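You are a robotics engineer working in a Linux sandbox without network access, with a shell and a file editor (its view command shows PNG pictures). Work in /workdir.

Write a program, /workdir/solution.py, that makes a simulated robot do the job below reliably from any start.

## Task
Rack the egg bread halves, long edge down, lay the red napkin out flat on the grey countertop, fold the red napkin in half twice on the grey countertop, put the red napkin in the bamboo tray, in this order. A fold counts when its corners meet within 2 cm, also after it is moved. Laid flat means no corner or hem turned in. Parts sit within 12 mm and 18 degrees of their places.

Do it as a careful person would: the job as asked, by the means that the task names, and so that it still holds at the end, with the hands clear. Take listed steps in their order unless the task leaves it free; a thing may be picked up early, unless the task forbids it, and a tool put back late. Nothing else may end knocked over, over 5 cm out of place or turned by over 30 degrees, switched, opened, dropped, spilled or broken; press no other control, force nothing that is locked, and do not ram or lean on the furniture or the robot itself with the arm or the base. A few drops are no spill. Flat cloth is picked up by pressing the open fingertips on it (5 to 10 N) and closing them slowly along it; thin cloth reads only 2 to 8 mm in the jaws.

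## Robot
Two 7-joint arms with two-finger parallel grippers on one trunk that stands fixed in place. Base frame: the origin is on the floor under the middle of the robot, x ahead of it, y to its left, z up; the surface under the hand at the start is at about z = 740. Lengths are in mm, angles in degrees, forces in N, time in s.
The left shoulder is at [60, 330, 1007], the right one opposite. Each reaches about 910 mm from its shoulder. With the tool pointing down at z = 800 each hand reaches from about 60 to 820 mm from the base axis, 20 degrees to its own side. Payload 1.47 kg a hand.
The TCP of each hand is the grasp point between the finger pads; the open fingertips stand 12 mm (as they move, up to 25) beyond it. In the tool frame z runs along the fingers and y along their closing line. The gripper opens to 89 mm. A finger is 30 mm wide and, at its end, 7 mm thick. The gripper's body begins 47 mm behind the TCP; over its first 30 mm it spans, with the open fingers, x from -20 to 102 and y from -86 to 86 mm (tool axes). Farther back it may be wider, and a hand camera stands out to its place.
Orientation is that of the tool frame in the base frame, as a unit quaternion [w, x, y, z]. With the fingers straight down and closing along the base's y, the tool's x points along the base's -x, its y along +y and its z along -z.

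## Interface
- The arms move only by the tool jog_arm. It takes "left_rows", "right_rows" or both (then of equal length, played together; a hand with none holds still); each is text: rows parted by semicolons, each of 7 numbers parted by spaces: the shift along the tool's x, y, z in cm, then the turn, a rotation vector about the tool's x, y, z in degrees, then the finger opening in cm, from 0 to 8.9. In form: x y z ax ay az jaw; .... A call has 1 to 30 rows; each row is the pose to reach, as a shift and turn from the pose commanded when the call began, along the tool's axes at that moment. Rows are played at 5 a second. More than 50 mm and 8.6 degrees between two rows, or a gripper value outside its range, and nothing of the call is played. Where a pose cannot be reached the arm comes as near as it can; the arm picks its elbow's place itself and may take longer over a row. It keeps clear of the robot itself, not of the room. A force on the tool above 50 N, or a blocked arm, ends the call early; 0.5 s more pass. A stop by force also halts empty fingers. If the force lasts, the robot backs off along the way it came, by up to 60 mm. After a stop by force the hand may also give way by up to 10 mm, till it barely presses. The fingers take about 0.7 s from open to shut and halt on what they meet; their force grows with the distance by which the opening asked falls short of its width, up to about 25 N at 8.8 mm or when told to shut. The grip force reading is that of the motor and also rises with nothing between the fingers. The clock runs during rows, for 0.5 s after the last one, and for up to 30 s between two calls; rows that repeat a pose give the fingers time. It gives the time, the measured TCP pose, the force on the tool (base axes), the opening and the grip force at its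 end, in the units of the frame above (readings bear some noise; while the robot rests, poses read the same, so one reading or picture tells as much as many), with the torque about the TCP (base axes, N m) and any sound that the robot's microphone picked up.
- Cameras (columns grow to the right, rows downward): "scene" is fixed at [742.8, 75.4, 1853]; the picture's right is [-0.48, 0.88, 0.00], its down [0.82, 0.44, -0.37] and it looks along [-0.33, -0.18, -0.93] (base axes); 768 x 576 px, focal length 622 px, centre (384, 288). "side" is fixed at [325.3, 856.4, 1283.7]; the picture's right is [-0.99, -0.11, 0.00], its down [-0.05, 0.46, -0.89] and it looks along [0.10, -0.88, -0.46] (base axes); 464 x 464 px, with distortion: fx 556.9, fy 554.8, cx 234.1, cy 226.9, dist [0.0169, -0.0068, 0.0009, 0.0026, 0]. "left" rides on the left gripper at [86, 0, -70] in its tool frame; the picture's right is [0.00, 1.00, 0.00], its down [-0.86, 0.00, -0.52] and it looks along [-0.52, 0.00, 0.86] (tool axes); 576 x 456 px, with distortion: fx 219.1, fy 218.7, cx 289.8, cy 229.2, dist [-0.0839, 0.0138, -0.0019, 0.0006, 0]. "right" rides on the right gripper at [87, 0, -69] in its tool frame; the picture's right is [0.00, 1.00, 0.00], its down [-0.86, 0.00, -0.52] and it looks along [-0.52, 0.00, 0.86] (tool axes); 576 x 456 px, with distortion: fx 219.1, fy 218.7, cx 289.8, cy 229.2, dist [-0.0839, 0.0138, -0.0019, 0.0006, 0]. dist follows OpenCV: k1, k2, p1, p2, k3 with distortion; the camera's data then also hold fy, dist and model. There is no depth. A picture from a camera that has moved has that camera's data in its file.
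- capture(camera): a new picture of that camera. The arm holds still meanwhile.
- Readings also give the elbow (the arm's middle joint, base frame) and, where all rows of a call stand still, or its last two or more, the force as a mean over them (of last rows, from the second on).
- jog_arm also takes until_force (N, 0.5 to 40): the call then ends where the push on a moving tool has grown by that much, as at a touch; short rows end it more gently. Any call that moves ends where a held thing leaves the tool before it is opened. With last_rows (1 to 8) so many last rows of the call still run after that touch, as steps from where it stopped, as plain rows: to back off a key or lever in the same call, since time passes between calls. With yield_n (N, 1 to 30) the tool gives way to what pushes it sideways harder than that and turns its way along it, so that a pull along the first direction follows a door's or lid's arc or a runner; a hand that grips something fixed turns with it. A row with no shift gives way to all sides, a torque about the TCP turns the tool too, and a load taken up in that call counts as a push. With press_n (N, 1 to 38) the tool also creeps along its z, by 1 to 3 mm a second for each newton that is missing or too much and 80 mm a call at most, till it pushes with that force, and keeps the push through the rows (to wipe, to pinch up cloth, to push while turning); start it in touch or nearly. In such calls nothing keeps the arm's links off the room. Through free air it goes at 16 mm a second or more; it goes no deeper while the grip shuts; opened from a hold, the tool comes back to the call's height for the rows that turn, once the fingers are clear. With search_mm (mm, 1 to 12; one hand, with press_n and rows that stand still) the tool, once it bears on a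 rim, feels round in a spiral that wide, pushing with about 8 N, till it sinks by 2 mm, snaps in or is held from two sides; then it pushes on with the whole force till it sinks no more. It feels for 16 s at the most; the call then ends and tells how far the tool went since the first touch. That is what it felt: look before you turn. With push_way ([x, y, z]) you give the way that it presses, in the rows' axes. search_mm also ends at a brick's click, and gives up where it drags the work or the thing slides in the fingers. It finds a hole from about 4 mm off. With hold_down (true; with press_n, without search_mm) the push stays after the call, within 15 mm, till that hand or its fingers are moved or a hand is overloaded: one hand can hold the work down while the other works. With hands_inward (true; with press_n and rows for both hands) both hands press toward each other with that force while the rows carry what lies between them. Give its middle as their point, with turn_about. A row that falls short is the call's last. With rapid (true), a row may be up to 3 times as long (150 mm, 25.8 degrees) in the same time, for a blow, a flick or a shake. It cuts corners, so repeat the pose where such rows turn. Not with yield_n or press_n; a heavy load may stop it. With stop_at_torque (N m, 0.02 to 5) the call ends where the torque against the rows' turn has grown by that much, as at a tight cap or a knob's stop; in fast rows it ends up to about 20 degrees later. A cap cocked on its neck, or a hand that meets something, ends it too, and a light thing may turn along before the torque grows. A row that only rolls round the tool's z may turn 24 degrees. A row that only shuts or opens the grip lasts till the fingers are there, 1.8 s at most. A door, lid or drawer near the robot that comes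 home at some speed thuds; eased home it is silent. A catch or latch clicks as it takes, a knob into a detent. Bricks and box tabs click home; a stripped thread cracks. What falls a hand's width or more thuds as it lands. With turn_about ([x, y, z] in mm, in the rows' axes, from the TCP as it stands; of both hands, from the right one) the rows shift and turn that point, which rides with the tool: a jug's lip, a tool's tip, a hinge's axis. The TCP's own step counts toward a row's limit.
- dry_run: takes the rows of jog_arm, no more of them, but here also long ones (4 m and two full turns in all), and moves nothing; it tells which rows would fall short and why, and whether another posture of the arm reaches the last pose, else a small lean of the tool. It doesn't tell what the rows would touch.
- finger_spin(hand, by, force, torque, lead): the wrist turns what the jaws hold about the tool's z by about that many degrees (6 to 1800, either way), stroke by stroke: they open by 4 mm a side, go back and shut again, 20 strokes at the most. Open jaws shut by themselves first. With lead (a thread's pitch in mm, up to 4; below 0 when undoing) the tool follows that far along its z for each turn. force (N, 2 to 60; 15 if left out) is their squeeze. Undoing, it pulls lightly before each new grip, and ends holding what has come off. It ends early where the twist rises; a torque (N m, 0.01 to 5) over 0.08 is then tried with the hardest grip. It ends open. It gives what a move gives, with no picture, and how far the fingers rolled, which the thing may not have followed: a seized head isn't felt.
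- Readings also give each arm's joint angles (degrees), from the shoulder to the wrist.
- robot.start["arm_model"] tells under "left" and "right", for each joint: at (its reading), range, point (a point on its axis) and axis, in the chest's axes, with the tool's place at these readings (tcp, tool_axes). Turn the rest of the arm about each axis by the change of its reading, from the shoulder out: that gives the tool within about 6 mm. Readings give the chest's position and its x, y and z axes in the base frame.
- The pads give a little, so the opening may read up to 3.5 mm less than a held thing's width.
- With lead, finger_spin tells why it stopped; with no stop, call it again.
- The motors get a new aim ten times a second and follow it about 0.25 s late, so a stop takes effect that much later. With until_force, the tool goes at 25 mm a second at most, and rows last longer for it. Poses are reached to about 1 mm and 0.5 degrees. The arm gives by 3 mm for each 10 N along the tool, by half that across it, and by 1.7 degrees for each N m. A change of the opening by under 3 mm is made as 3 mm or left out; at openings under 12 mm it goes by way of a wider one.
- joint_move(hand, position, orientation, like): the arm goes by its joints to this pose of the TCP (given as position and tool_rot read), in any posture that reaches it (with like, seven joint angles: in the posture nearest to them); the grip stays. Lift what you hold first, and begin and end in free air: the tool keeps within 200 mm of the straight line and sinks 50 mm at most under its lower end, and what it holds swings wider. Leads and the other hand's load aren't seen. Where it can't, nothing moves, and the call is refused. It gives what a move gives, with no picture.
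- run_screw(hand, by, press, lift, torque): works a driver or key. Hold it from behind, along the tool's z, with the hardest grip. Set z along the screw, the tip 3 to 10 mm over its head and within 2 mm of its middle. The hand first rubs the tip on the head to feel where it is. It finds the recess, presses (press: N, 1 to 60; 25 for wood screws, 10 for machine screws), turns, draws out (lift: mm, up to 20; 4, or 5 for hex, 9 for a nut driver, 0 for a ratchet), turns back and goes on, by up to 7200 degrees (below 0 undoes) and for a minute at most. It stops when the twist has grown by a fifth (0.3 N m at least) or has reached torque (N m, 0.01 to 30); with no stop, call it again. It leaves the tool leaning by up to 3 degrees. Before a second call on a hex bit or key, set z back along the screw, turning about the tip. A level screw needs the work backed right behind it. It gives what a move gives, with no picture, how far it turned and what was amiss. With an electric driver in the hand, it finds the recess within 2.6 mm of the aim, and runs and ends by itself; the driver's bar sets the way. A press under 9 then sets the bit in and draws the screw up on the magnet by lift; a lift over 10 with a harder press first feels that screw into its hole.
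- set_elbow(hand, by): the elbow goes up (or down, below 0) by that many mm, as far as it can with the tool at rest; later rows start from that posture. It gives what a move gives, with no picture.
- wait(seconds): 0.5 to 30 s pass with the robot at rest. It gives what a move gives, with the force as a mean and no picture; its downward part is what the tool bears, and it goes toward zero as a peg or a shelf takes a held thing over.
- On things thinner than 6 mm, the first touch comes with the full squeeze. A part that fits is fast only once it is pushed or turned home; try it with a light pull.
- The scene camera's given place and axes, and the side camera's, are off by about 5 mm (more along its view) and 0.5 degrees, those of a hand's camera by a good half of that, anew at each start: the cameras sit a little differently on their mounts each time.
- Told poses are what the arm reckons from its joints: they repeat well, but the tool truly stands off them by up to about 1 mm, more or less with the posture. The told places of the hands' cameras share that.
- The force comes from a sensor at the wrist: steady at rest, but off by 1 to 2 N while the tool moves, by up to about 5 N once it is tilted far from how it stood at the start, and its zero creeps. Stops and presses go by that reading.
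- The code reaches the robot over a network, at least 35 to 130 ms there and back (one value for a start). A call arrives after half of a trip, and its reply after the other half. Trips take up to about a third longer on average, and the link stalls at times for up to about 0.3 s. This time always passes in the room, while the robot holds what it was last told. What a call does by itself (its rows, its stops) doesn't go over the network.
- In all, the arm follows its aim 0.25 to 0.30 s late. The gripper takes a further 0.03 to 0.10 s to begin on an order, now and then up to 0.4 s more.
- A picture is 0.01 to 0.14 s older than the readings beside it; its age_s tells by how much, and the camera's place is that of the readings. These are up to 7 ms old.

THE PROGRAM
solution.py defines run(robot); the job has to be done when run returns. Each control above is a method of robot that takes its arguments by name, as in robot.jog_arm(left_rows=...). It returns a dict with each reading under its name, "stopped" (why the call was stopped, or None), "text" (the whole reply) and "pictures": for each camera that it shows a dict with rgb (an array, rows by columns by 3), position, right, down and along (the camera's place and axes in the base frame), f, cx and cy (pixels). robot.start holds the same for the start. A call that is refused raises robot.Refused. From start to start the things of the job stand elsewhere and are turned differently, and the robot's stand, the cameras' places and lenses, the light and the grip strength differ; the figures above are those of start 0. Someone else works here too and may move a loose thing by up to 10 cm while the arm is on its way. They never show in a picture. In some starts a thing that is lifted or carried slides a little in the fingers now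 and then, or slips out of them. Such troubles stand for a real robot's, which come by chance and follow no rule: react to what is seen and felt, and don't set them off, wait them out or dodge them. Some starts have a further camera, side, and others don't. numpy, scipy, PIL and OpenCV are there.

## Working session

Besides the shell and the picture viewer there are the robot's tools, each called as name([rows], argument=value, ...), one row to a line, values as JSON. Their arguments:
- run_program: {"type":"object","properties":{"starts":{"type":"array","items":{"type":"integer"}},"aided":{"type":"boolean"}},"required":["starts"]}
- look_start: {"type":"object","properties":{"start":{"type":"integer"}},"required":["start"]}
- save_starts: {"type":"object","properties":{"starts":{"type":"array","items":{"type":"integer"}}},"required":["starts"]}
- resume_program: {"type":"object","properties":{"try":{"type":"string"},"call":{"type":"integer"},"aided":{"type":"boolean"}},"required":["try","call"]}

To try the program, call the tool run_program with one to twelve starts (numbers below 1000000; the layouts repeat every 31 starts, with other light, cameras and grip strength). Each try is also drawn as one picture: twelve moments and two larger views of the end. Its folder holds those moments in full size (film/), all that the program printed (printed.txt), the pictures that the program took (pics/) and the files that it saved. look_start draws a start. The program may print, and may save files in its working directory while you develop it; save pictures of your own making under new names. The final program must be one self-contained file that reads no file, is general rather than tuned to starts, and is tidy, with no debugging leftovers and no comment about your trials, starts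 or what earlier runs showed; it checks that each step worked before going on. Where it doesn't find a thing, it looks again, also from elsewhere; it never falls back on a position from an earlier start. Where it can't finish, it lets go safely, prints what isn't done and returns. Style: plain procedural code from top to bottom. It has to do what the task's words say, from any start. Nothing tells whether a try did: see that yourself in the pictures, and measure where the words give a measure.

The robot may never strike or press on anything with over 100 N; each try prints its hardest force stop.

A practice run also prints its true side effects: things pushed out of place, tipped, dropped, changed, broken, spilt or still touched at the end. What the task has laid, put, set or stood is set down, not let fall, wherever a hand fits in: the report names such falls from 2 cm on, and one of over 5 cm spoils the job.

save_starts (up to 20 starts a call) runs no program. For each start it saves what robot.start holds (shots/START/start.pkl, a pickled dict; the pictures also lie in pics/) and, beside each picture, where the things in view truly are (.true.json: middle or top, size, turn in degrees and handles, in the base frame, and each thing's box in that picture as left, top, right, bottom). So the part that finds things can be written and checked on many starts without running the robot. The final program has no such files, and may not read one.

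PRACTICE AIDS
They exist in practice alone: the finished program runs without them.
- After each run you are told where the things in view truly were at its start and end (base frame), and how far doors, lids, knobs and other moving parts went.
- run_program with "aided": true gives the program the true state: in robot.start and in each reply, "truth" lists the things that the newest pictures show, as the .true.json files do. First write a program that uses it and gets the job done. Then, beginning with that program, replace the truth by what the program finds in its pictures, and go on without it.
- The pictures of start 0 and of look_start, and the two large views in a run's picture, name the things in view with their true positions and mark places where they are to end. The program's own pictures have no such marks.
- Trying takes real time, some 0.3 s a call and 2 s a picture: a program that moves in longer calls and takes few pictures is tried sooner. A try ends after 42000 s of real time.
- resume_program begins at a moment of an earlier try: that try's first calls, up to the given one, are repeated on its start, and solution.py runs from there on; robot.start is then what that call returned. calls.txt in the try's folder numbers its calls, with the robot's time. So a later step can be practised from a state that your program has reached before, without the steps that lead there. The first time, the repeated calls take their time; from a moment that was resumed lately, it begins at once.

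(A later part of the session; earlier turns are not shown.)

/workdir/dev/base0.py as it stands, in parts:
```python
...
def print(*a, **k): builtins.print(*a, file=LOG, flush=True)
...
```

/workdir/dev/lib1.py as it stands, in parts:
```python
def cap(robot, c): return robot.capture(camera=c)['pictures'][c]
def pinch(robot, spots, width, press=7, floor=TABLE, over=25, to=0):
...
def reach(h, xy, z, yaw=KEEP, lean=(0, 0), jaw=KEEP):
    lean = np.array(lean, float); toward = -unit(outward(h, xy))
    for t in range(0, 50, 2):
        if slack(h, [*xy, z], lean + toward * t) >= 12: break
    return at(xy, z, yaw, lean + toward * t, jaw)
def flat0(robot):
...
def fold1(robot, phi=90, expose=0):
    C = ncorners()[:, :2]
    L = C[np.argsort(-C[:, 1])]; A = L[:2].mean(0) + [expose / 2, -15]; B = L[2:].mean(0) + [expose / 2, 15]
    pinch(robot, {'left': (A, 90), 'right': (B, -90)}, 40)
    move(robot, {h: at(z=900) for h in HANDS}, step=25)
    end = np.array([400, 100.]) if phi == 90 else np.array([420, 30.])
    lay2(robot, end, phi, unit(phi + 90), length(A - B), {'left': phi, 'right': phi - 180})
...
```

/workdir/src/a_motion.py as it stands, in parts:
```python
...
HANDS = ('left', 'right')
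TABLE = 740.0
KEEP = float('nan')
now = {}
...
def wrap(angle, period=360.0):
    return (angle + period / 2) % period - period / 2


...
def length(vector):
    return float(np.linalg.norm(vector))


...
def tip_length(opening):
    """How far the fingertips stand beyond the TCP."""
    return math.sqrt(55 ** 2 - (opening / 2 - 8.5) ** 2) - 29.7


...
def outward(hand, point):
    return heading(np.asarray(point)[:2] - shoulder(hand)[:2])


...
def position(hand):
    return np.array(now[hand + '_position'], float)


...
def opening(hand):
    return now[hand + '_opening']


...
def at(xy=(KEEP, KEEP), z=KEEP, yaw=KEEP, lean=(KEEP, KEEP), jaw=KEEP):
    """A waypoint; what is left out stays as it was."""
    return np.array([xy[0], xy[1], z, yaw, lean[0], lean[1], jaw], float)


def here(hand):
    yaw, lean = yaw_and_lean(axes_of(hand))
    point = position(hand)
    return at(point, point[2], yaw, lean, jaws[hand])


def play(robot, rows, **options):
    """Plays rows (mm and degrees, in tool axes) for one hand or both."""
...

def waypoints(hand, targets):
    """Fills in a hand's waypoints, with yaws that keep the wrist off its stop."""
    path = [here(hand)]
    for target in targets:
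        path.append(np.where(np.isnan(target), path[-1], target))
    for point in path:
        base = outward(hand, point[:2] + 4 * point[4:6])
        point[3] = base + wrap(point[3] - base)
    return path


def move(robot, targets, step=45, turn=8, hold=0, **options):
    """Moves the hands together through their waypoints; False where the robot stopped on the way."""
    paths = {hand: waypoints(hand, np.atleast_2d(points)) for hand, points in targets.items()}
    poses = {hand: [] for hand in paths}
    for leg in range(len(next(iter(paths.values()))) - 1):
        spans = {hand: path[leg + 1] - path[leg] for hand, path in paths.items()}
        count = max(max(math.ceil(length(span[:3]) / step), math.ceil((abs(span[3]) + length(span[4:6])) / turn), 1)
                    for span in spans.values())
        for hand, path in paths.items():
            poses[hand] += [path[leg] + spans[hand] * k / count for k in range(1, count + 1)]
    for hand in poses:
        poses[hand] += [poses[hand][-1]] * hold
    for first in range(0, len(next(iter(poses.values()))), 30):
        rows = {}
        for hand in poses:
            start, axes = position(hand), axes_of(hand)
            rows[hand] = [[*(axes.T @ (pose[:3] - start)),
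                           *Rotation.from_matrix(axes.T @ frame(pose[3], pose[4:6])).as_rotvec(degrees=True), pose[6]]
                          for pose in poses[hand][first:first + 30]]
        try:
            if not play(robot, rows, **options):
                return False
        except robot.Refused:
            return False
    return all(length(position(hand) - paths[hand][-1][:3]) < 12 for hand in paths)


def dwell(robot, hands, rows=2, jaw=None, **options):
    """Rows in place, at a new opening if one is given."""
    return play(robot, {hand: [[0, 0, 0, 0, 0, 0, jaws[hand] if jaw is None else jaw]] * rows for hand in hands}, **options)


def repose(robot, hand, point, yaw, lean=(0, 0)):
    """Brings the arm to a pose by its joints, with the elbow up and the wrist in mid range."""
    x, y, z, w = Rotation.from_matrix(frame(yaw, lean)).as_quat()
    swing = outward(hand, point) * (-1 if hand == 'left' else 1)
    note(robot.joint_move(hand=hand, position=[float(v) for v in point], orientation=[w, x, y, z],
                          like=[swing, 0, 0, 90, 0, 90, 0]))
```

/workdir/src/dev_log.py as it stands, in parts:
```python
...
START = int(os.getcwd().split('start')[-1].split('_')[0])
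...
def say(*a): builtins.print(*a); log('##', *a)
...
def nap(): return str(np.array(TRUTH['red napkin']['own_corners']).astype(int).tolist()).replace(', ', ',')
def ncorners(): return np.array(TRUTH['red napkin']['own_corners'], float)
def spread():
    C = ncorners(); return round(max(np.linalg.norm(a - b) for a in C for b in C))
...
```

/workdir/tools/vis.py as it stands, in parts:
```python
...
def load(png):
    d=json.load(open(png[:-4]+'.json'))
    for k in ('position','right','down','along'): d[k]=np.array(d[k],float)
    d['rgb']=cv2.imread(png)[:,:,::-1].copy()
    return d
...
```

```bash
cd /workdir; cat src/dev_log.py; cat dev/lib1.py; cat dev/e10.py; cat tools/vis.py tools/crop.py tools/p.sh
```

```text
# ---------------------------------------------------------------- DEV
import os, time, traceback, builtins
START = int(os.getcwd().split('start')[-1].split('_')[0])
LOG = open('log.txt', 'a'); T0 = time.time(); TRUTH = {}
def log(*a): builtins.print(*a, file=LOG, flush=True)
def say(*a): builtins.print(*a); log('##', *a)
class Spy:
    def __init__(s, r): s.r = r; s.Refused = r.Refused; s.start = r.start; s.n = 0; s.truth(r.start)
    def truth(s, r):
        T = r.get('truth') or []
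        for t in T: TRUTH[t['name']] = t
        B = [t for t in T if 'bread' in t['name']]
        if B: TRUTH['breads'] = B
        return T
    def __getattr__(s, name):
        def f(**kw):
            try: r = getattr(s.r, name)(**kw)
            except s.Refused as e: log('REFUSED', name, str(e)[:200]); raise
            s.n += 1; T = s.truth(r)
            who = [f.name for f in traceback.extract_stack()[:-1] if f.name not in ('play', 'move', 'dwell', 'f', 'run', '<module>', '<dictcomp>', '<listcomp>', '_run_code', '_run_module_as_main')][-1]
            ex = {k: v for k, v in kw.items() if not k.endswith('_rows') and k not in ('position', 'orientation', 'like')}
            line = f"{s.n} {time.time()-T0:.0f}s t={r.get('time')} {who} {name[:3]} {' '.join(f'{k}={v}' for k, v in ex.items())}"
            if name != 'capture':
                for h in HANDS:
                    if (h + '_rows' in kw or kw.get('hand') == h) and h + '_position' in r:
                        w, x, y, z = r[h + '_tool_rot']; yw, ln = yaw_and_lean(Rotation.from_quat([x, y, z, w]).as_matrix())
                        line += f" |{h[0]} {np.round(r[h+'_position']).astype(int).tolist()} y{yw:.0f} l{ln[0]:.0f},{ln[1]:.0f} F{np.round(r[h+'_force'],1).tolist()} j{r[h+'_opening']}/{r[h+'_grasp_force']} q7={r[h+'_joint angles'][6]:.0f}".replace(', ', ',')
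            elif any(t['name'] == 'red napkin' for t in T): line += f" nap {nap()} {TRUTH['red napkin']['lies_open']}"
            if r.get('stopped'): line += ' STOP ' + r['stopped'][:90]
            if 'sound' in r.get('text', '') : line += ' SOUND ' + r['text'][r['text'].index('sound'):][:60]
            log(line)
            return r
        return f
def nap(): return str(np.array(TRUTH['red napkin']['own_corners']).astype(int).tolist()).replace(', ', ',')
def ncorners(): return np.array(TRUTH['red napkin']['own_corners'], float)
def spread():
    C = ncorners(); return round(max(np.linalg.norm(a - b) for a in C for b in C))
def run(robot):
    robot = Spy(robot); note(robot.start)
    if 'arm_model' not in now: now['arm_model'] = {'left': {'point': [[60, 330, 0]]}, 'right': {'point': [[60, -330, 0]]}}
    if 'left_position' not in now: note(robot.wait(seconds=0.5))
    for h in HANDS: jaws[h] = 0 if opening(h) < 9 else min(88, opening(h))
    try: main(robot)
    except Exception as e: say('EXC', repr(e)[:100], [(f.name, f.lineno) for f in traceback.extract_tb(e.__traceback__)][-4:])
def cap(robot, c): return robot.capture(camera=c)['pictures'][c]
def pinch(robot, spots, width, press=7, floor=TABLE, over=25, to=0):
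    z = floor + tip_length(width)
    move(robot, {h: [at(p, z + over, a, (0, 0), width)] for h, (p, a) in spots.items()})
    move(robot, {h: [at(p, z + 4, a, (0, 0))] for h, (p, a) in spots.items()}, step=30)
    dwell(robot, spots, 3, press_n=press)
    ws = np.linspace(width, to, int((width - to) / 5) + 1)[1:]
    rows = [[0, 0, tip_length(width) - tip_length(v), 0, 0, 1.0 * (k % 2), v] for k, v in enumerate(ws)]
    play(robot, {h: rows for h in spots}, press_n=press)
    if to: return
    a = [(opening(h), now[h + '_grasp_force']) for h in spots]
    play(robot, {h: [[0, 0, -z, 0, 0, 0, 0] for z in (1.5, 3, 4, 4, 4)] for h in spots})
    return [(*b, opening(h), now[h + '_grasp_force']) for b, h in zip(a, spots)]
def stretch(robot, most):
    d = (position('left') - position('right'))[:2]; gap = length(d); d /= gap
    move(robot, {'left': at(position('left')[:2] + d * (most - gap))}, step=3, until_force=2.5)
    dwell(robot, HANDS, 2)
    pull = (force('right') - force('left'))[:2] @ d / 2
    gap = length((position('left') - position('right'))[:2])
    return gap - max(0, pull - 1) * 1.0, pull

def reach(h, xy, z, yaw=KEEP, lean=(0, 0), jaw=KEEP):
    lean = np.array(lean, float); toward = -unit(outward(h, xy))
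    for t in range(0, 50, 2):
        if slack(h, [*xy, z], lean + toward * t) >= 12: break
    return at(xy, z, yaw, lean + toward * t, jaw)
def flat0(robot):
    repose(robot, 'right', [560, -200, 900], 0); repose(robot, 'left', [480, 120, 900], 40)
    dep, w = 20, 40
    A = np.array([501, 114]) + (dep + 2) * np.array([.79, -.61]) + 13 * np.array([-.5, -.87])
    B = np.array([588, -142]) + dep * np.array([.21, .98]) + 13 * np.array([-.97, .26])
    a = pinch(robot, {'left': (A, 52), 'right': (B, -13)}, w, over=50)
    yc = 105
    move(robot, {'left': at((400, yc + 115), 1100, 0), 'right': at((400, yc - 125), 1100, 0)}, step=35)
    g, pull = stretch(robot, 320)
    pts = [(240, 1100), (300, 1060), (380, 1035), (655, 778), (680, 768)]
    move(robot, {h: [at((pts[0][0], yc + s * g / 2), pts[0][1])] for h, s in zip(HANDS, (1, -1))}, step=30, hold=1)
    move(robot, {h: [at((x, yc + s * g / 2), z) for x, z in pts[1:]] for h, s in zip(HANDS, (1, -1))}, step=30)
    move(robot, {h: [at((680, yc + s * (g / 2 + 18 * t / 4)), jaw=45 * t / 4) for t in (1, 2, 3, 4)] + [at(z=830)] for h, s in zip(HANDS, (1, -1))})
    move(robot, {'left': at((540, yc + 150), 850, 90, jaw=40), 'right': at((540, yc - 150), 850, -90, jaw=40)})
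    cap(robot, 'left'); cap(robot, 'right')
    if TRUTH['red napkin']['lies_open'] < 0.88: raise Trouble('not flat')
def lay2(robot, end, phi, d, gap, yaws, run=260, top=945):
    """two hands, line direction phi (right to left), laid down along d so that the crease ends at end"""
    u = unit(phi); sg = {'left': 1, 'right': -1}
    W = lambda h, s, z, t: reach(h, end + d * s + u * sg[h] * gap / 2, z, yaws[h], d * t)
    move(robot, {h: W(h, -run, top, 0) for h in HANDS}, step=25, turn=5, hold=1)
    cap(robot, 'side')
    move(robot, {h: [W(h, s, z, t) for s, z, t in [(-run + 45, top - 40, 0), (-run + 110, top - 60, 5), (-25, 776, 25), (0, 772, 25)]] for h in HANDS}, step=22)
    cap(robot, 'side')
    move(robot, {h: [at(z=774, jaw=18)] for h in HANDS}, hold=2)
    move(robot, {h: [W(h, 30, 820, 25)] for h in HANDS}, step=20)
def fold1(robot, phi=90, expose=0):
    C = ncorners()[:, :2]
    L = C[np.argsort(-C[:, 1])]; A = L[:2].mean(0) + [expose / 2, -15]; B = L[2:].mean(0) + [expose / 2, 15]
    pinch(robot, {'left': (A, 90), 'right': (B, -90)}, 40)
    move(robot, {h: at(z=900) for h in HANDS}, step=25)
    end = np.array([400, 100.]) if phi == 90 else np.array([420, 30.])
    lay2(robot, end, phi, unit(phi + 90), length(A - B), {'left': phi, 'right': phi - 180})
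def follow(robot, h, pts, end, d, side=(0, 0), **kw):
    return move(robot, {h: [reach(h, end + d * s, z, lean=d * t + side) for s, z, t in pts]}, step=22, **kw)
def main(robot):
    k = START // 31 % 12; R = 'right'; L = 'left'
    flat0(robot); info = ''
    if k >= 8:
        ex = {8: 12, 9: 25, 10: 12, 11: 0}[k]
        fold1(robot, 145, ex)
        u = unit(55)
        move(robot, {L: at((600, 260), 880, 55, (0, 0), 40), R: at((420, 0), 880, -125, (0, 0), 40)})
        cap(robot, L); cap(robot, R); C = ncorners()[:, :2]; say('fold1', ex, nap())
        EB = C[:2].mean(0); ET = C[2:].mean(0); v = C[1] + C[2] - C[0] - C[3]; phi = heading(v) - 90; u = unit(phi)
        e = (EB - ET) @ u; M = (EB + ET) / 2 - u * 164
        if k == 11:
            pinch(robot, {R: (M + u * 14, phi - 180)}, 40)
            move(robot, {R: at(z=825), L: at(ET - u * 15, 860, phi, (0, 0), 88)}, step=20)
            cap(robot, L); cap(robot, 'side')
            a = pinch(robot, {L: (ET - u * 25, phi)}, 88)
        else:
            over = {8: e - 2, 9: e - 3, 10: e + 6}[k]
            a = pinch(robot, {L: (EB + u * (15 - over), phi), R: (M + u * 14, phi - 180)}, 40)
        info = f'exposed {e:.0f}'
        cap(robot, L); cap(robot, R)
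        gap = length((position(L) - position(R))[:2])
        move(robot, {h: at(z=900) for h in HANDS}, step=22)
        cap(robot, L)
        lay2(robot, np.array([380, 60.]), 90, unit(180), gap, {L: 90, R: -90})
        move(robot, {L: at((400, 520), 950, 0, (0, 0)), R: at((480, 60), 900, 0, (0, 0), 84)})
    else:
        fold1(robot)
        move(robot, {L: at((400, 520), 950, 0, (0, 0)), R: at((470, 100), 900, 0, (0, 0), 84)})
        cap(robot, R); C = ncorners(); x0 = C[:, 0].mean() - 164; y0 = C[:, 1].mean()
        d = np.array([0, -1.]); side = np.zeros(2)
        if k < 3:
            off, w, pitch = [(12, 40, 45), (22, 60, 30), (12, 40, 0)][k]
            P = np.array([x0 + off, y0]); a = pinch(robot, {R: (P, 0)}, w); cap(robot, R)
            side = np.array([pitch, 0.]); end = np.array([400, -90.])
            move(robot, {R: [at(P + [40, 0], 880, lean=side / 2), reach(R, end - 330 * d, 1010, lean=side)]}, step=22, hold=2)
            cap(robot, 'side'); cap(robot, R); info = nap()
            follow(robot, R, [(-290, 965, 0), (-210, 940, 0), (-25, 782, 15), (0, 774, 15)], end, d, side)
        elif k < 7:
            P = np.array([x0 + (82 if k != 5 else 100), y0])
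            if k < 6:
                pinch(robot, {R: (P, 0)}, 88, to=22); cap(robot, R)
                w = 60 if k != 4 else 80
                move(robot, {R: [at(z=position(R)[2] + 8), at(jaw=w)]})
                a = pinch(robot, {R: (P, 0)}, w, over=8)
            else:
                move(robot, {R: [at(P + [20, 0], 800, 0, (40, 0), 88), at(P, 740 + 12 * .77 + 15 * .64 + 4)]}, step=30)
                dwell(robot, [R], 3, press_n=7)
                play(robot, {R: [[0, 0, tip_length(88) - tip_length(v), 0, 0, 1.0 * (j % 2), v] for j, v in enumerate(np.linspace(88, 0, 18)[1:])]}, press_n=7)
                play(robot, {R: [[0, 0, -z, 0, 0, 0, 0] for z in (1.5, 3, 4, 4, 4)]}); a = opening(R); side = np.array([40, 0.])
            cap(robot, R); end = np.array([P[0] - 60, -70])
            move(robot, {R: [at(z=870), reach(R, end - 260 * d, 925, lean=side)]}, step=22, hold=2)
            cap(robot, 'side'); cap(robot, R); info = nap()
            follow(robot, R, [(-215, 885, 0), (-130, 865, 0), (-25, 787, 25), (0, 779, 25)], end, d, side)
        else:
            P = np.array([x0 + 14, y0 - 165 + 22]); a = pinch(robot, {R: (P, 0)}, 40); d = -d
            arc = [at((P[0], y0 - 135 * math.cos(t)), 768 + 135 * math.sin(t), lean=(0, 25 * t / 3)) for t in np.linspace(0, 3.1, 13)[1:]]
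            move(robot, {R: arc[:6]}); cap(robot, 'side'); cap(robot, R); info = nap()
            move(robot, {R: [reach(R, p[:2], p[2]) for p in arc[6:]]}); end = position(R)[:2]
        cap(robot, 'side')
        dwell(robot, [R], 2, jaw=26)
        move(robot, {R: reach(R, end + (60 if 3 <= k < 7 else 30) * d, 815, lean=here(R)[4:6])}, step=15)
        cap(robot, 'side'); c = np.array(TRUTH['red napkin']['centre'][:2])
        move(robot, {R: at(c + [10, 0], 900, 0, (0, 0), 84)})
    cap(robot, 'side'); cap(robot, R)
    say('FOLD2', k, a, info, 'spread', spread(), nap())
import cv2, json, numpy as np, glob, os, sys
def load(png):
    d=json.load(open(png[:-4]+'.json'))
    for k in ('position','right','down','along'): d[k]=np.array(d[k],float)
    d['rgb']=cv2.imread(png)[:,:,::-1].copy()
    return d
def project(p,P):
    P=np.asarray(P,float)-p['position']
    z=P@p['along']; zz=np.maximum(z,1e-3); x=P@p['right']/zz; y=P@p['down']/zz
    r2=x*x+y*y
    if p.get('dist') is not None:
        k1,k2,p1,p2,k3=p['dist']; g=1+k1*r2+k2*r2*r2+k3*r2**3
        x,y=x*g+2*p1*x*y+p2*(r2+2*x*x), y*g+p1*(r2+2*y*y)+2*p2*x*y
    u=p['cx']+p['f']*x; v=p['cy']+p.get('fy',p['f'])*y
    bad=(z<1)|(r2>4)
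    return np.stack([np.where(bad,-1e4,u),np.where(bad,-1e4,v)],-1)
def top(p,c,half=250,z=741,s=2):
    """image: up=+x, left=+y"""
    g=np.arange(-half,half,1/s)
    X,Y=np.meshgrid(c[0]-g,c[1]-g,indexing='ij')
    uv=project(p,np.stack([X,Y,np.full_like(X,z)],-1)).astype(np.float32)
    return cv2.remap(p['rgb'],uv[...,0],uv[...,1],cv2.INTER_CUBIC)
def topgrid(p,c,half=250,z=741,s=2,pts=()):
    im=top(p,c,half,z,s)[:,:,::-1].copy()
    for v in range(-1500,1500,50):
        r=int((half+c[0]-v)*s); q=int((half+c[1]-v)*s)
        if 0<r<im.shape[0]: cv2.line(im,(0,r),(8,r),(255,255,0),1); cv2.putText(im,str(v),(10,r+4),0,0.4,(255,255,0),1)
        if 0<q<im.shape[1]: cv2.line(im,(q,im.shape[0]-8),(q,im.shape[0]),(255,255,0),1); cv2.putText(im,str(v),(q-14,im.shape[0]-10),0,0.4,(255,255,0),1)
    for k,P in enumerate(pts):
        a=(int((half+c[1]-P[1])*s),int((half+c[0]-P[0])*s)); cv2.circle(im,a,4,(0,255,0),1); cv2.putText(im,str(k),(a[0]+5,a[1]-5),0,0.5,(0,255,0),1)
    return im
def grid(ims,cols):
    h=max(i.shape[0] for i in ims);w=max(i.shape[1] for i in ims)
    M=np.zeros(((len(ims)+cols-1)//cols*h,cols*w,3),np.uint8)
    for k,i in enumerate(ims): M[k//cols*h:k//cols*h+i.shape[0],k%cols*w:k%cols*w+i.shape[1]]=i
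    return M
import sys; sys.path.insert(0,'/workdir/tools')
from vis import *
def crop(f,P,half,size=300):
    p=load(f); u=project(p,np.array(P,float)); d=(np.array(P)-p['position'])@p['along']; r=half*p['f']/d
    M=np.array([[size/2/r,0,size/2-u[0]*size/2/r],[0,size/2/r,size/2-u[1]*size/2/r]])
    return cv2.warpAffine(p['rgb'][:,:,::-1],M,(size,size),flags=cv2.INTER_CUBIC)
def pics(run,cam): return [f for f in sorted(glob.glob(f'/workdir/runs/{run}/pics/*{cam}.png')) if '/000_' not in f]
def fing(f,size=300): return cv2.resize(cv2.imread(f)[80:380,140:440],(size,size))
def save(ims,cols): cv2.imwrite('/workdir/view/a.png',grid(ims,cols))
#!/bin/bash
# compact view of printed
sed -E "s/ q \[.*//; s/stopped=None//; s/pics=\[[^]]*\]//; s/\.0([],])/\1/g; s/'//g; s/ +/ /g" /workdir/runs/$1*/log.txt | awk '!( /centre/ && $0==last ) {print} /centre/ {last=$0}' | grep -v "cap " | cut -c1-170
```

```bash
cd /workdir; cut -c1-200 runs/017_start31/log.txt | tail -42; python3 -c "
import json;d=json.load(open('shots/0/pics/000_scene.true.json'))
for t in (d if isinstance(d,list) else d['things']):
    if 'napkin' in t['name'] or 'rack' in t['name'] or 'tray' in t['name']: print(t)
"
```

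```text
7 103s t=17.1 pinch jog  |l [512,89,766] y51 l-0,0 F[0.3,-0.3,2.5] j1.5/21.8 q7=71 |r [580,-120,766] y-14 l-0,-0 F[-0.8,0.5,2.4] j2.1/22.3 q7=21
8 144s t=20.3 flat0 jog  |l [401,220,1101] y-0 l0,0 F[-0.1,-0.4,0.0] j1.5/21.9 q7=25 |r [398,-19,1099] y-0 l-0,0 F[-0.5,0.5,0.1] j2.1/21.3 q7=44
9 182s t=23.9 stretch jog until_force=2.5 |l [402,259,1101] y-0 l0,0 F[0.0,-2.1,-0.1] j1.5/21.4 q7=21 STOP stopped in row 15 (left hand): the force on the tool changed by as much as was asked; the 
10 191s t=24.9 stretch jog  |l [402,259,1101] y-0 l0,0 F[-0.1,-2.2,-0.1] j1.5/22.3 q7=21 |r [398,-17,1099] y-0 l-0,0 F[-0.7,2.0,0.1] j2.1/21.7 q7=44
11 211s t=26.9 flat0 jog  |l [240,243,1099] y-0 l0,0 F[-0.2,-2.6,0.1] j1.5/21.4 q7=34 |r [240,-34,1100] y-0 l-0,0 F[-0.7,2.0,-0.2] j2.1/21.9 q7=62
12 259s t=31.6 flat0 jog  |l [681,244,770] y-0 l-0,0 F[-0.1,-1.1,1.4] j1.5/21.9 q7=-4 |r [681,-32,768] y-0 l-0,0 F[-1.0,0.9,0.2] j2.1/21.9 q7=18
13 272s t=33.5 flat0 jog  |l [680,260,830] y-0 l-0,0 F[-0.1,-0.3,0.6] j44.7/0.2 q7=-4 |r [680,-51,831] y-0 l-0,0 F[-0.4,0.3,0.3] j45.3/0.0 q7=17
14 281s t=37.2 flat0 jog  |l [540,255,850] y90 l-0,0 F[0.3,0.2,0.4] j41.7/0.0 q7=86 |r [540,-45,850] y-90 l-0,-0 F[-0.2,0.0,-0.2] j39.3/0.1 q7=104
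15 282s t=None cap cap camera=left nap [[367,-51,751],[380,277,741],[705,259,753],[694,-51,741]] 0.94
16 283s t=None cap cap camera=right nap [[367,-51,751],[380,277,741],[705,259,753],[694,-51,741]] 0.94
17 286s t=38.4 pinch jog  |l [543,254,789] y90 l0,0 F[-0.2,0.3,0.2] j41.7/0.0 q7=80 |r [531,-35,790] y-90 l-0,-0 F[-0.4,0.1,0.4] j39.3/0.0 q7=102
18 289s t=39.1 pinch jog  |l [541,254,768] y90 l0,-0 F[0.2,-0.3,0.1] j41.7/0.2 q7=78 |r [530,-36,768] y-90 l0,0 F[-0.3,-0.1,-0.1] j39.3/0.1 q7=102
19 301s t=40.9 pinch jog press_n=7 |l [543,253,766] y90 l-0,-0 F[-1.0,0.2,8.0] j39.6/1.5 q7=78 |r [531,-37,765] y-90 l0,0 F[-2.4,-0.5,7.5] j39.6/1.0 q7=102
20 328s t=43.4 pinch jog press_n=7 |l [544,253,766] y89 l-0,-0 F[1.1,0.7,6.5] j2.4/4.7 q7=77 |r [532,-36,766] y-91 l-0,-0 F[-0.1,0.3,8.0] j2.7/3.1 q7=102
21 347s t=45.0 pinch jog  |l [542,253,766] y89 l-0,-0 F[0.3,0.4,0.7] j2.4/5.3 q7=77 |r [531,-37,766] y-91 l0,-0 F[0.2,0.6,3.3] j2.4/2.0 q7=102
22 372s t=46.9 fold1 jog  |l [542,252,900] y89 l-0,-0 F[0.1,-0.2,0.1] j2.4/4.9 q7=90 |r [530,-37,900] y-91 l0,0 F[-0.4,0.0,0.0] j2.1/21.9 q7=110
23 395s t=48.9 lay2 jog  |l [660,245,944] y90 l-0,-0 F[0.1,0.0,0.0] j2.4/5.0 q7=84 |r [660,-44,944] y-90 l-0,-0 F[-0.3,0.2,0.1] j2.1/22.0 q7=104
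24 396s t=None cap cap camera=side nap [[639,-67,773],[644,263,768],[654,265,768],[652,-63,771]] 0.11
25 450s t=53.0 lay2 jog  |l [400,244,774] y90 l-25,-0 F[-0.1,0.1,0.5] j2.4/5.0 q7=166 |r [401,-47,772] y-90 l-25,-0 F[0.1,0.5,0.1] j2.1/22.4 q7=132
26 452s t=None cap cap camera=side nap [[559,-69,741],[558,264,741],[559,267,744],[560,-65,744]] 0.5
27 465s t=54.3 lay2 jog  |l [400,245,774] y90 l-25,-0 F[-0.2,0.2,0.4] j18.3/0.2 q7=164 |r [401,-46,774] y-90 l-25,-0 F[-0.2,0.8,0.6] j18.0/0.1 q7=132
28 488s t=57.2 lay2 jog  |l [369,244,821] y90 l-25,0 F[0.5,0.5,0.4] j18.3/0.0 q7=23 |r [370,-45,820] y-90 l-25,-0 F[-0.2,0.8,0.8] j18.0/0.0 q7=134
29 499s t=60.8 main jog  |l [400,521,949] y-0 l0,0 F[0.0,0.0,-0.3] j18.3/0.1 q7=-156 |r [470,100,900] y-0 l0,0 F[-0.6,0.3,0.5] j84.3/0.1 q7=34
30 501s t=None cap cap camera=right nap [[559,-69,741],[558,264,741],[560,267,746],[560,-65,744]] 0.51
31 505s t=62.2 pinch jog  |r [418,98,785] y0 l0,-0 F[-0.2,-0.3,0.0] j60.0/0.0 q7=33
32 511s t=63.0 pinch jog  |r [417,100,766] y0 l-0,-0 F[-0.3,0.4,0.4] j60.0/0.0 q7=33
33 527s t=64.2 pinch jog press_n=7 |r [418,101,762] y0 l-0,-0 F[-1.2,-0.4,6.6] j60.9/1.4 q7=33
34 571s t=67.2 pinch jog press_n=7 |r [418,101,766] y-1 l-0,-0 F[-0.2,-0.4,8.4] j3.6/6.7 q7=34
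35 601s t=68.7 pinch jog  |r [417,101,766] y-1 l0,0 F[0.2,0.4,2.9] j3.6/6.4 q7=34
36 603s t=None cap cap camera=right nap [[536,-65,741],[533,262,741],[531,261,746],[537,-61,744]] 0.46
37 671s t=73.0 main jog  |r [400,238,1009] y-1 l22,-14 F[-0.5,-0.1,-0.1] j3.6/6.4 q7=46
38 674s t=None cap cap camera=side nap [[424,262,776],[440,266,777],[435,274,784],[428,250,781]] 0.1
39 676s t=None cap cap camera=right nap [[426,268,777],[442,271,778],[438,278,785],[431,256,782]] 0.1
40 752s t=77.9 follow jog  |r [400,-89,773] y-1 l30,-15 F[-0.1,0.1,1.8] j3.9/7.5 q7=-4
41 754s t=None cap cap camera=side nap [[436,115,742],[452,115,742],[449,113,748],[441,103,741]] 0.25
42 769s t=79.2 main jog  |r [401,-89,773] y-1 l30,-15 F[-0.8,-0.8,0.3] j26.1/0.0 q7=-4
43 777s t=80.6 main jog  |r [400,-121,816] y-1 l30,-15 F[-0.3,-0.2,0.5] j26.1/0.1 q7=-3
44 778s t=None cap cap camera=side nap [[436,116,742],[451,116,742],[449,114,748],[441,104,741]] 0.26
45 785s t=82.2 main jog  |r [425,7,900] y-0 l0,-0 F[-0.2,0.1,0.5] j83.7/0.1 q7=38
46 786s t=None cap cap camera=side nap [[436,116,742],[451,116,742],[449,114,748],[441,104,741]] 0.26
47 786s t=None cap cap camera=right nap [[436,116,742],[451,116,742],[449,114,748],[441,104,741]] 0.26
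## FOLD2 1 [(3.6, 6.7, 3.6, 6.4)] [[426,268,777],[442,271,778],[438,278,785],[431,256,782]] spread 16 [[436,116,742],[451,116,742],[449,114,748],[441,104,741]]
{'name': 'toast rack', 'centre': [685.0, -398.0, 761.0], 'size': [112.0, 128.0, 42.0], 'yaw': -78.0, 'tilt': 0, 'foot_top_z': [740.0, 782.0], 'box': [125, 341, 208, 422]}
{'name': 'red napkin', 'centre': [486.0, -54.0, 755.0], 'corners': [[373.0, -81.0, 750.0], [588.0, -142.0, 741.0], [616.0, 6.0, 763.0], [501.0, 114.0, 741.0]], 'top_z': 796.0, 'own_corners': [[443.0, -83.0, 741.0], [381.0, -41.0, 755.0], [501.0, 114.0, 741.0], [588.0, -142.0, 741.0]], 'lies_open': 0.37, 'box': [317, 316, 465, 455]}
{'name': 'napkin tray', 'top': [336.0, -463.0, 745.0], 'size': [210.0, 210.0], 'yaw': -91.0}
{'name': 'bamboo tray', 'centre': [336.0, -463.0, 755.0], 'size': [220.0, 220.0, 30.0], 'yaw': -91.0, 'tilt': 0, 'foot_top_z': [740.0, 770.0], 'box': [167, 149, 315, 280]}
```

```bash
cd /workdir; python3 - <<'E'
s=open('src/a_motion.py').read()
old=s[s.index('def waypoints'):s.index('def move(')]
new='''def waypoints(hand, targets):
    """Fills in a hand's waypoints, with yaws that keep the wrist off its stop."""
    path = [here(hand)]
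    base = outward(hand, path[0][:2])
    roll = now[hand + '_joint angles'][6] * (1 if hand == 'left' else -1)
    path[0][3] = base + roll + wrap(path[0][3] - base - roll)
    for target in targets:
        point = np.where(np.isnan(target), path[-1], target)
        if not np.isnan(target[3]):
            base = outward(hand, point[:2])
            near = path[-1][3] + wrap(point[3] - path[-1][3])
            point[3] = near if abs(near - base) < 185 else base + wrap(point[3] - base)
        path.append(point)
    return path


'''
open('src/a_motion.py','w').write(s.replace(old,new))
E
cat > dev/e11.py <<'E'
def follow(robot, h, pts, end, d, side=(0, 0), **kw):
    return move(robot, {h: [reach(h, end + d * s, z, lean=d * t + side) for s, z, t in pts]}, step=22, **kw)
def pinchl(robot, spots, press=7, over=25):
    """spots: hand -> (xy, yaw, width, lean)"""
    Z = {h: TABLE + tip_length(w) * math.cos(math.radians(length(l))) + 12 * math.sin(math.radians(length(l))) for h, (p, a, w, l) in spots.items()}
    move(robot, {h: [at(p, Z[h] + over, a, l, w)] for h, (p, a, w, l) in spots.items()})
    move(robot, {h: [at(p, Z[h] + 4, a, l)] for h, (p, a, w, l) in spots.items()}, step=30)
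    dwell(robot, spots, 3, press_n=press)
    n = int(max(s[2] for s in spots.values()) / 5)
    play(robot, {h: [[0, 0, tip_length(s[2]) - tip_length(v), 0, 0, 1.0 * (k % 2), v] for k, v in enumerate(np.linspace(s[2], 0, n + 1)[1:])] for h, s in spots.items()}, press_n=press)
    play(robot, {h: [[0, 0, -z, 0, 0, 0, 0] for z in (1.5, 3, 4, 4, 4)] for h in spots})
    return [opening(h) for h in spots]
def lay2x(robot, end, d, gap, run=260, top=945, apart=8):
    """left hand near, right hand far; laid down along d (+-y)"""
    u = np.array([1., 0]); sg = {'left': -1, 'right': 1}; yaws = {'left': -180, 'right': 0}
    W = lambda h, s, z, t: at(end + d * s + u * sg[h] * gap / 2, z, KEEP, d * t + u * sg[h] * apart)
    move(robot, {h: W(h, -run, top, 0) for h in HANDS}, step=22, turn=5, hold=1)
    cap(robot, 'side'); cap(robot, 'right'); info = nap()
    move(robot, {h: [W(h, s, z, t) for s, z, t in [(-run + 45, top - 40, 0), (-run + 110, top - 60, 5), (-25, 780, 22), (0, 775, 22)]] for h in HANDS}, step=22)
    cap(robot, 'side')
    move(robot, {h: [at(z=777, jaw=22)] for h in HANDS}, hold=2)
    move(robot, {h: [W(h, 30, 825, 22)] for h in HANDS}, step=20)
    return info
def main(robot):
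    k = START // 31 % 12; R = 'right'; L = 'left'
    flat0(robot); info = ''; a = None
    ex = {4: 12, 5: 12, 6: 8}.get(k, 0)
    fold1(robot, 90, ex)
    move(robot, {L: at((420, 300), 900, lean=(0, 0)), R: at((470, 100), 900, 0, (0, 0), 84)})
    cap(robot, R); C = ncorners(); y0 = C[:, 1].mean(); xb = C[:2, 0].mean(); xt = C[2:, 0].mean(); x0 = (xb + xt) / 2 - 164
    say('fold1', ex, nap())
    d = np.array([0, -1.])
    if k < 4:
        repose(robot, L, [300, 560, 950], 0)
        off, w, pitch = [(22, 60, 30), (30, 70, 30), (40, 84, 20), (22, 84, 45)][k]
        P = np.array([x0 + off, y0]); a = pinch(robot, {R: (P, 0)}, w); cap(robot, R)
        side = np.array([pitch, 0.]); end = np.array([400, -90.])
        move(robot, {R: [at(P + [40, 0], 880, lean=side / 2), reach(R, end - 330 * d, 1010, lean=side)]}, step=22, hold=2)
        cap(robot, 'side'); cap(robot, R); info = nap()
        follow(robot, R, [(-290, 965, 0), (-210, 940, 0), (-25, 782, 15), (0, 774, 15)], end, d, side)
        cap(robot, 'side')
        dwell(robot, [R], 2, jaw=26)
        move(robot, {R: reach(R, end + 30 * d, 815, lean=here(R)[4:6])}, step=15)
    elif k < 11:
        repose(robot, L, [x0 - 20, y0 + 60, 900], -150)
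        move(robot, {R: at((xb, y0), 850, 0, (8, 0)), L: at((x0, y0), 850, -180, (-8, 0))})
        e = xb - xt; ll, lr = np.array([-8., 0]), np.array([8., 0])
        M = (np.array([x0 + 16, y0]), -180, 50, ll)
        if k < 8:
            xe, w = {4: (xb + 15 - (e - 2), 40), 5: (xb + 15 - (e + 6), 40), 6: (xb + 15 - (e + 12), 60), 7: (xb - 18, 60)}[k]
            a = pinchl(robot, {L: M, R: (np.array([xe, y0]), 0, w, lr)})
        else:
            a = pinchl(robot, {L: M})
            move(robot, {L: at(z={8: 800, 9: 850, 10: 800}[k], lean=(-8, 0) if k < 10 else (-30, 0))}, step=20, hold=1)
            cap(robot, R); cap(robot, 'side'); C = ncorners(); info = nap()
            xe = x0 + {8: 158, 9: 135, 10: 158}[k] - 22
            a += pinchl(robot, {R: (np.array([xe, y0]), 0, 88, lr)}, over=60, press=5)
        cap(robot, R); cap(robot, L)
        gap = length(position(L) - position(R)); gap = min(gap, 150)
        mid = (position(L) + position(R)) / 2
        move(robot, {L: at(mid[:2] - [gap / 2, 0], 900, lean=ll), R: at(mid[:2] + [gap / 2, 0], 900)}, step=22)
        cap(robot, 'side')
        info += lay2x(robot, np.array([430, -90.]), d, gap)
        move(robot, {L: at((300, 300), 950, -90, (0, 0))})
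    else:
        repose(robot, L, [x0 - 20, y0 + 100, 900], -150)
        ll, lr = np.array([-8., 0]), np.array([8., 0]); ye = y0 + 165 - 32
        move(robot, {R: at((xb, ye), 850, 0, (0, 0)), L: at((x0, ye), 850, -180, (-12, 0))})
        a = pinchl(robot, {L: (np.array([x0 + 14, ye]), -180, 60, 2 * ll), R: (np.array([xb - 16, ye]), 0, 60, 0 * lr)})
        cap(robot, R); cap(robot, L)
        P = {h: position(h) for h in HANDS}
        arc = lambda h, ts: [at((P[h][0], y0 + 135 * math.cos(t)), 772 + 125 * math.sin(t)) for t in ts]
        ts = np.linspace(0, 3.1, 13)[1:]
        move(robot, {h: arc(h, ts[:6]) for h in HANDS}); cap(robot, 'side'); cap(robot, R); info = nap()
        move(robot, {h: arc(h, ts[6:]) for h in HANDS}); cap(robot, 'side')
        dwell(robot, HANDS, 2, jaw=26)
        move(robot, {h: at(position(h)[:2] + [0, -25], 830) for h in HANDS}, step=15)
        move(robot, {L: at((300, 300), 950, -90, (0, 0))})
    cap(robot, 'side'); c = np.array(TRUTH['red napkin']['centre'][:2])
    move(robot, {R: at(c + [10, 0], 900, 0, (0, 0), 84)})
    cap(robot, 'side'); cap(robot, R)
    say('FOLD2', k, a, info, 'spread', spread(), nap())
E
cat src/a_motion.py src/dev_log.py dev/lib1.py dev/e11.py > solution.py; python3 -c "import ast;ast.parse(open('solution.py').read())"
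```

```text
(no output)
```

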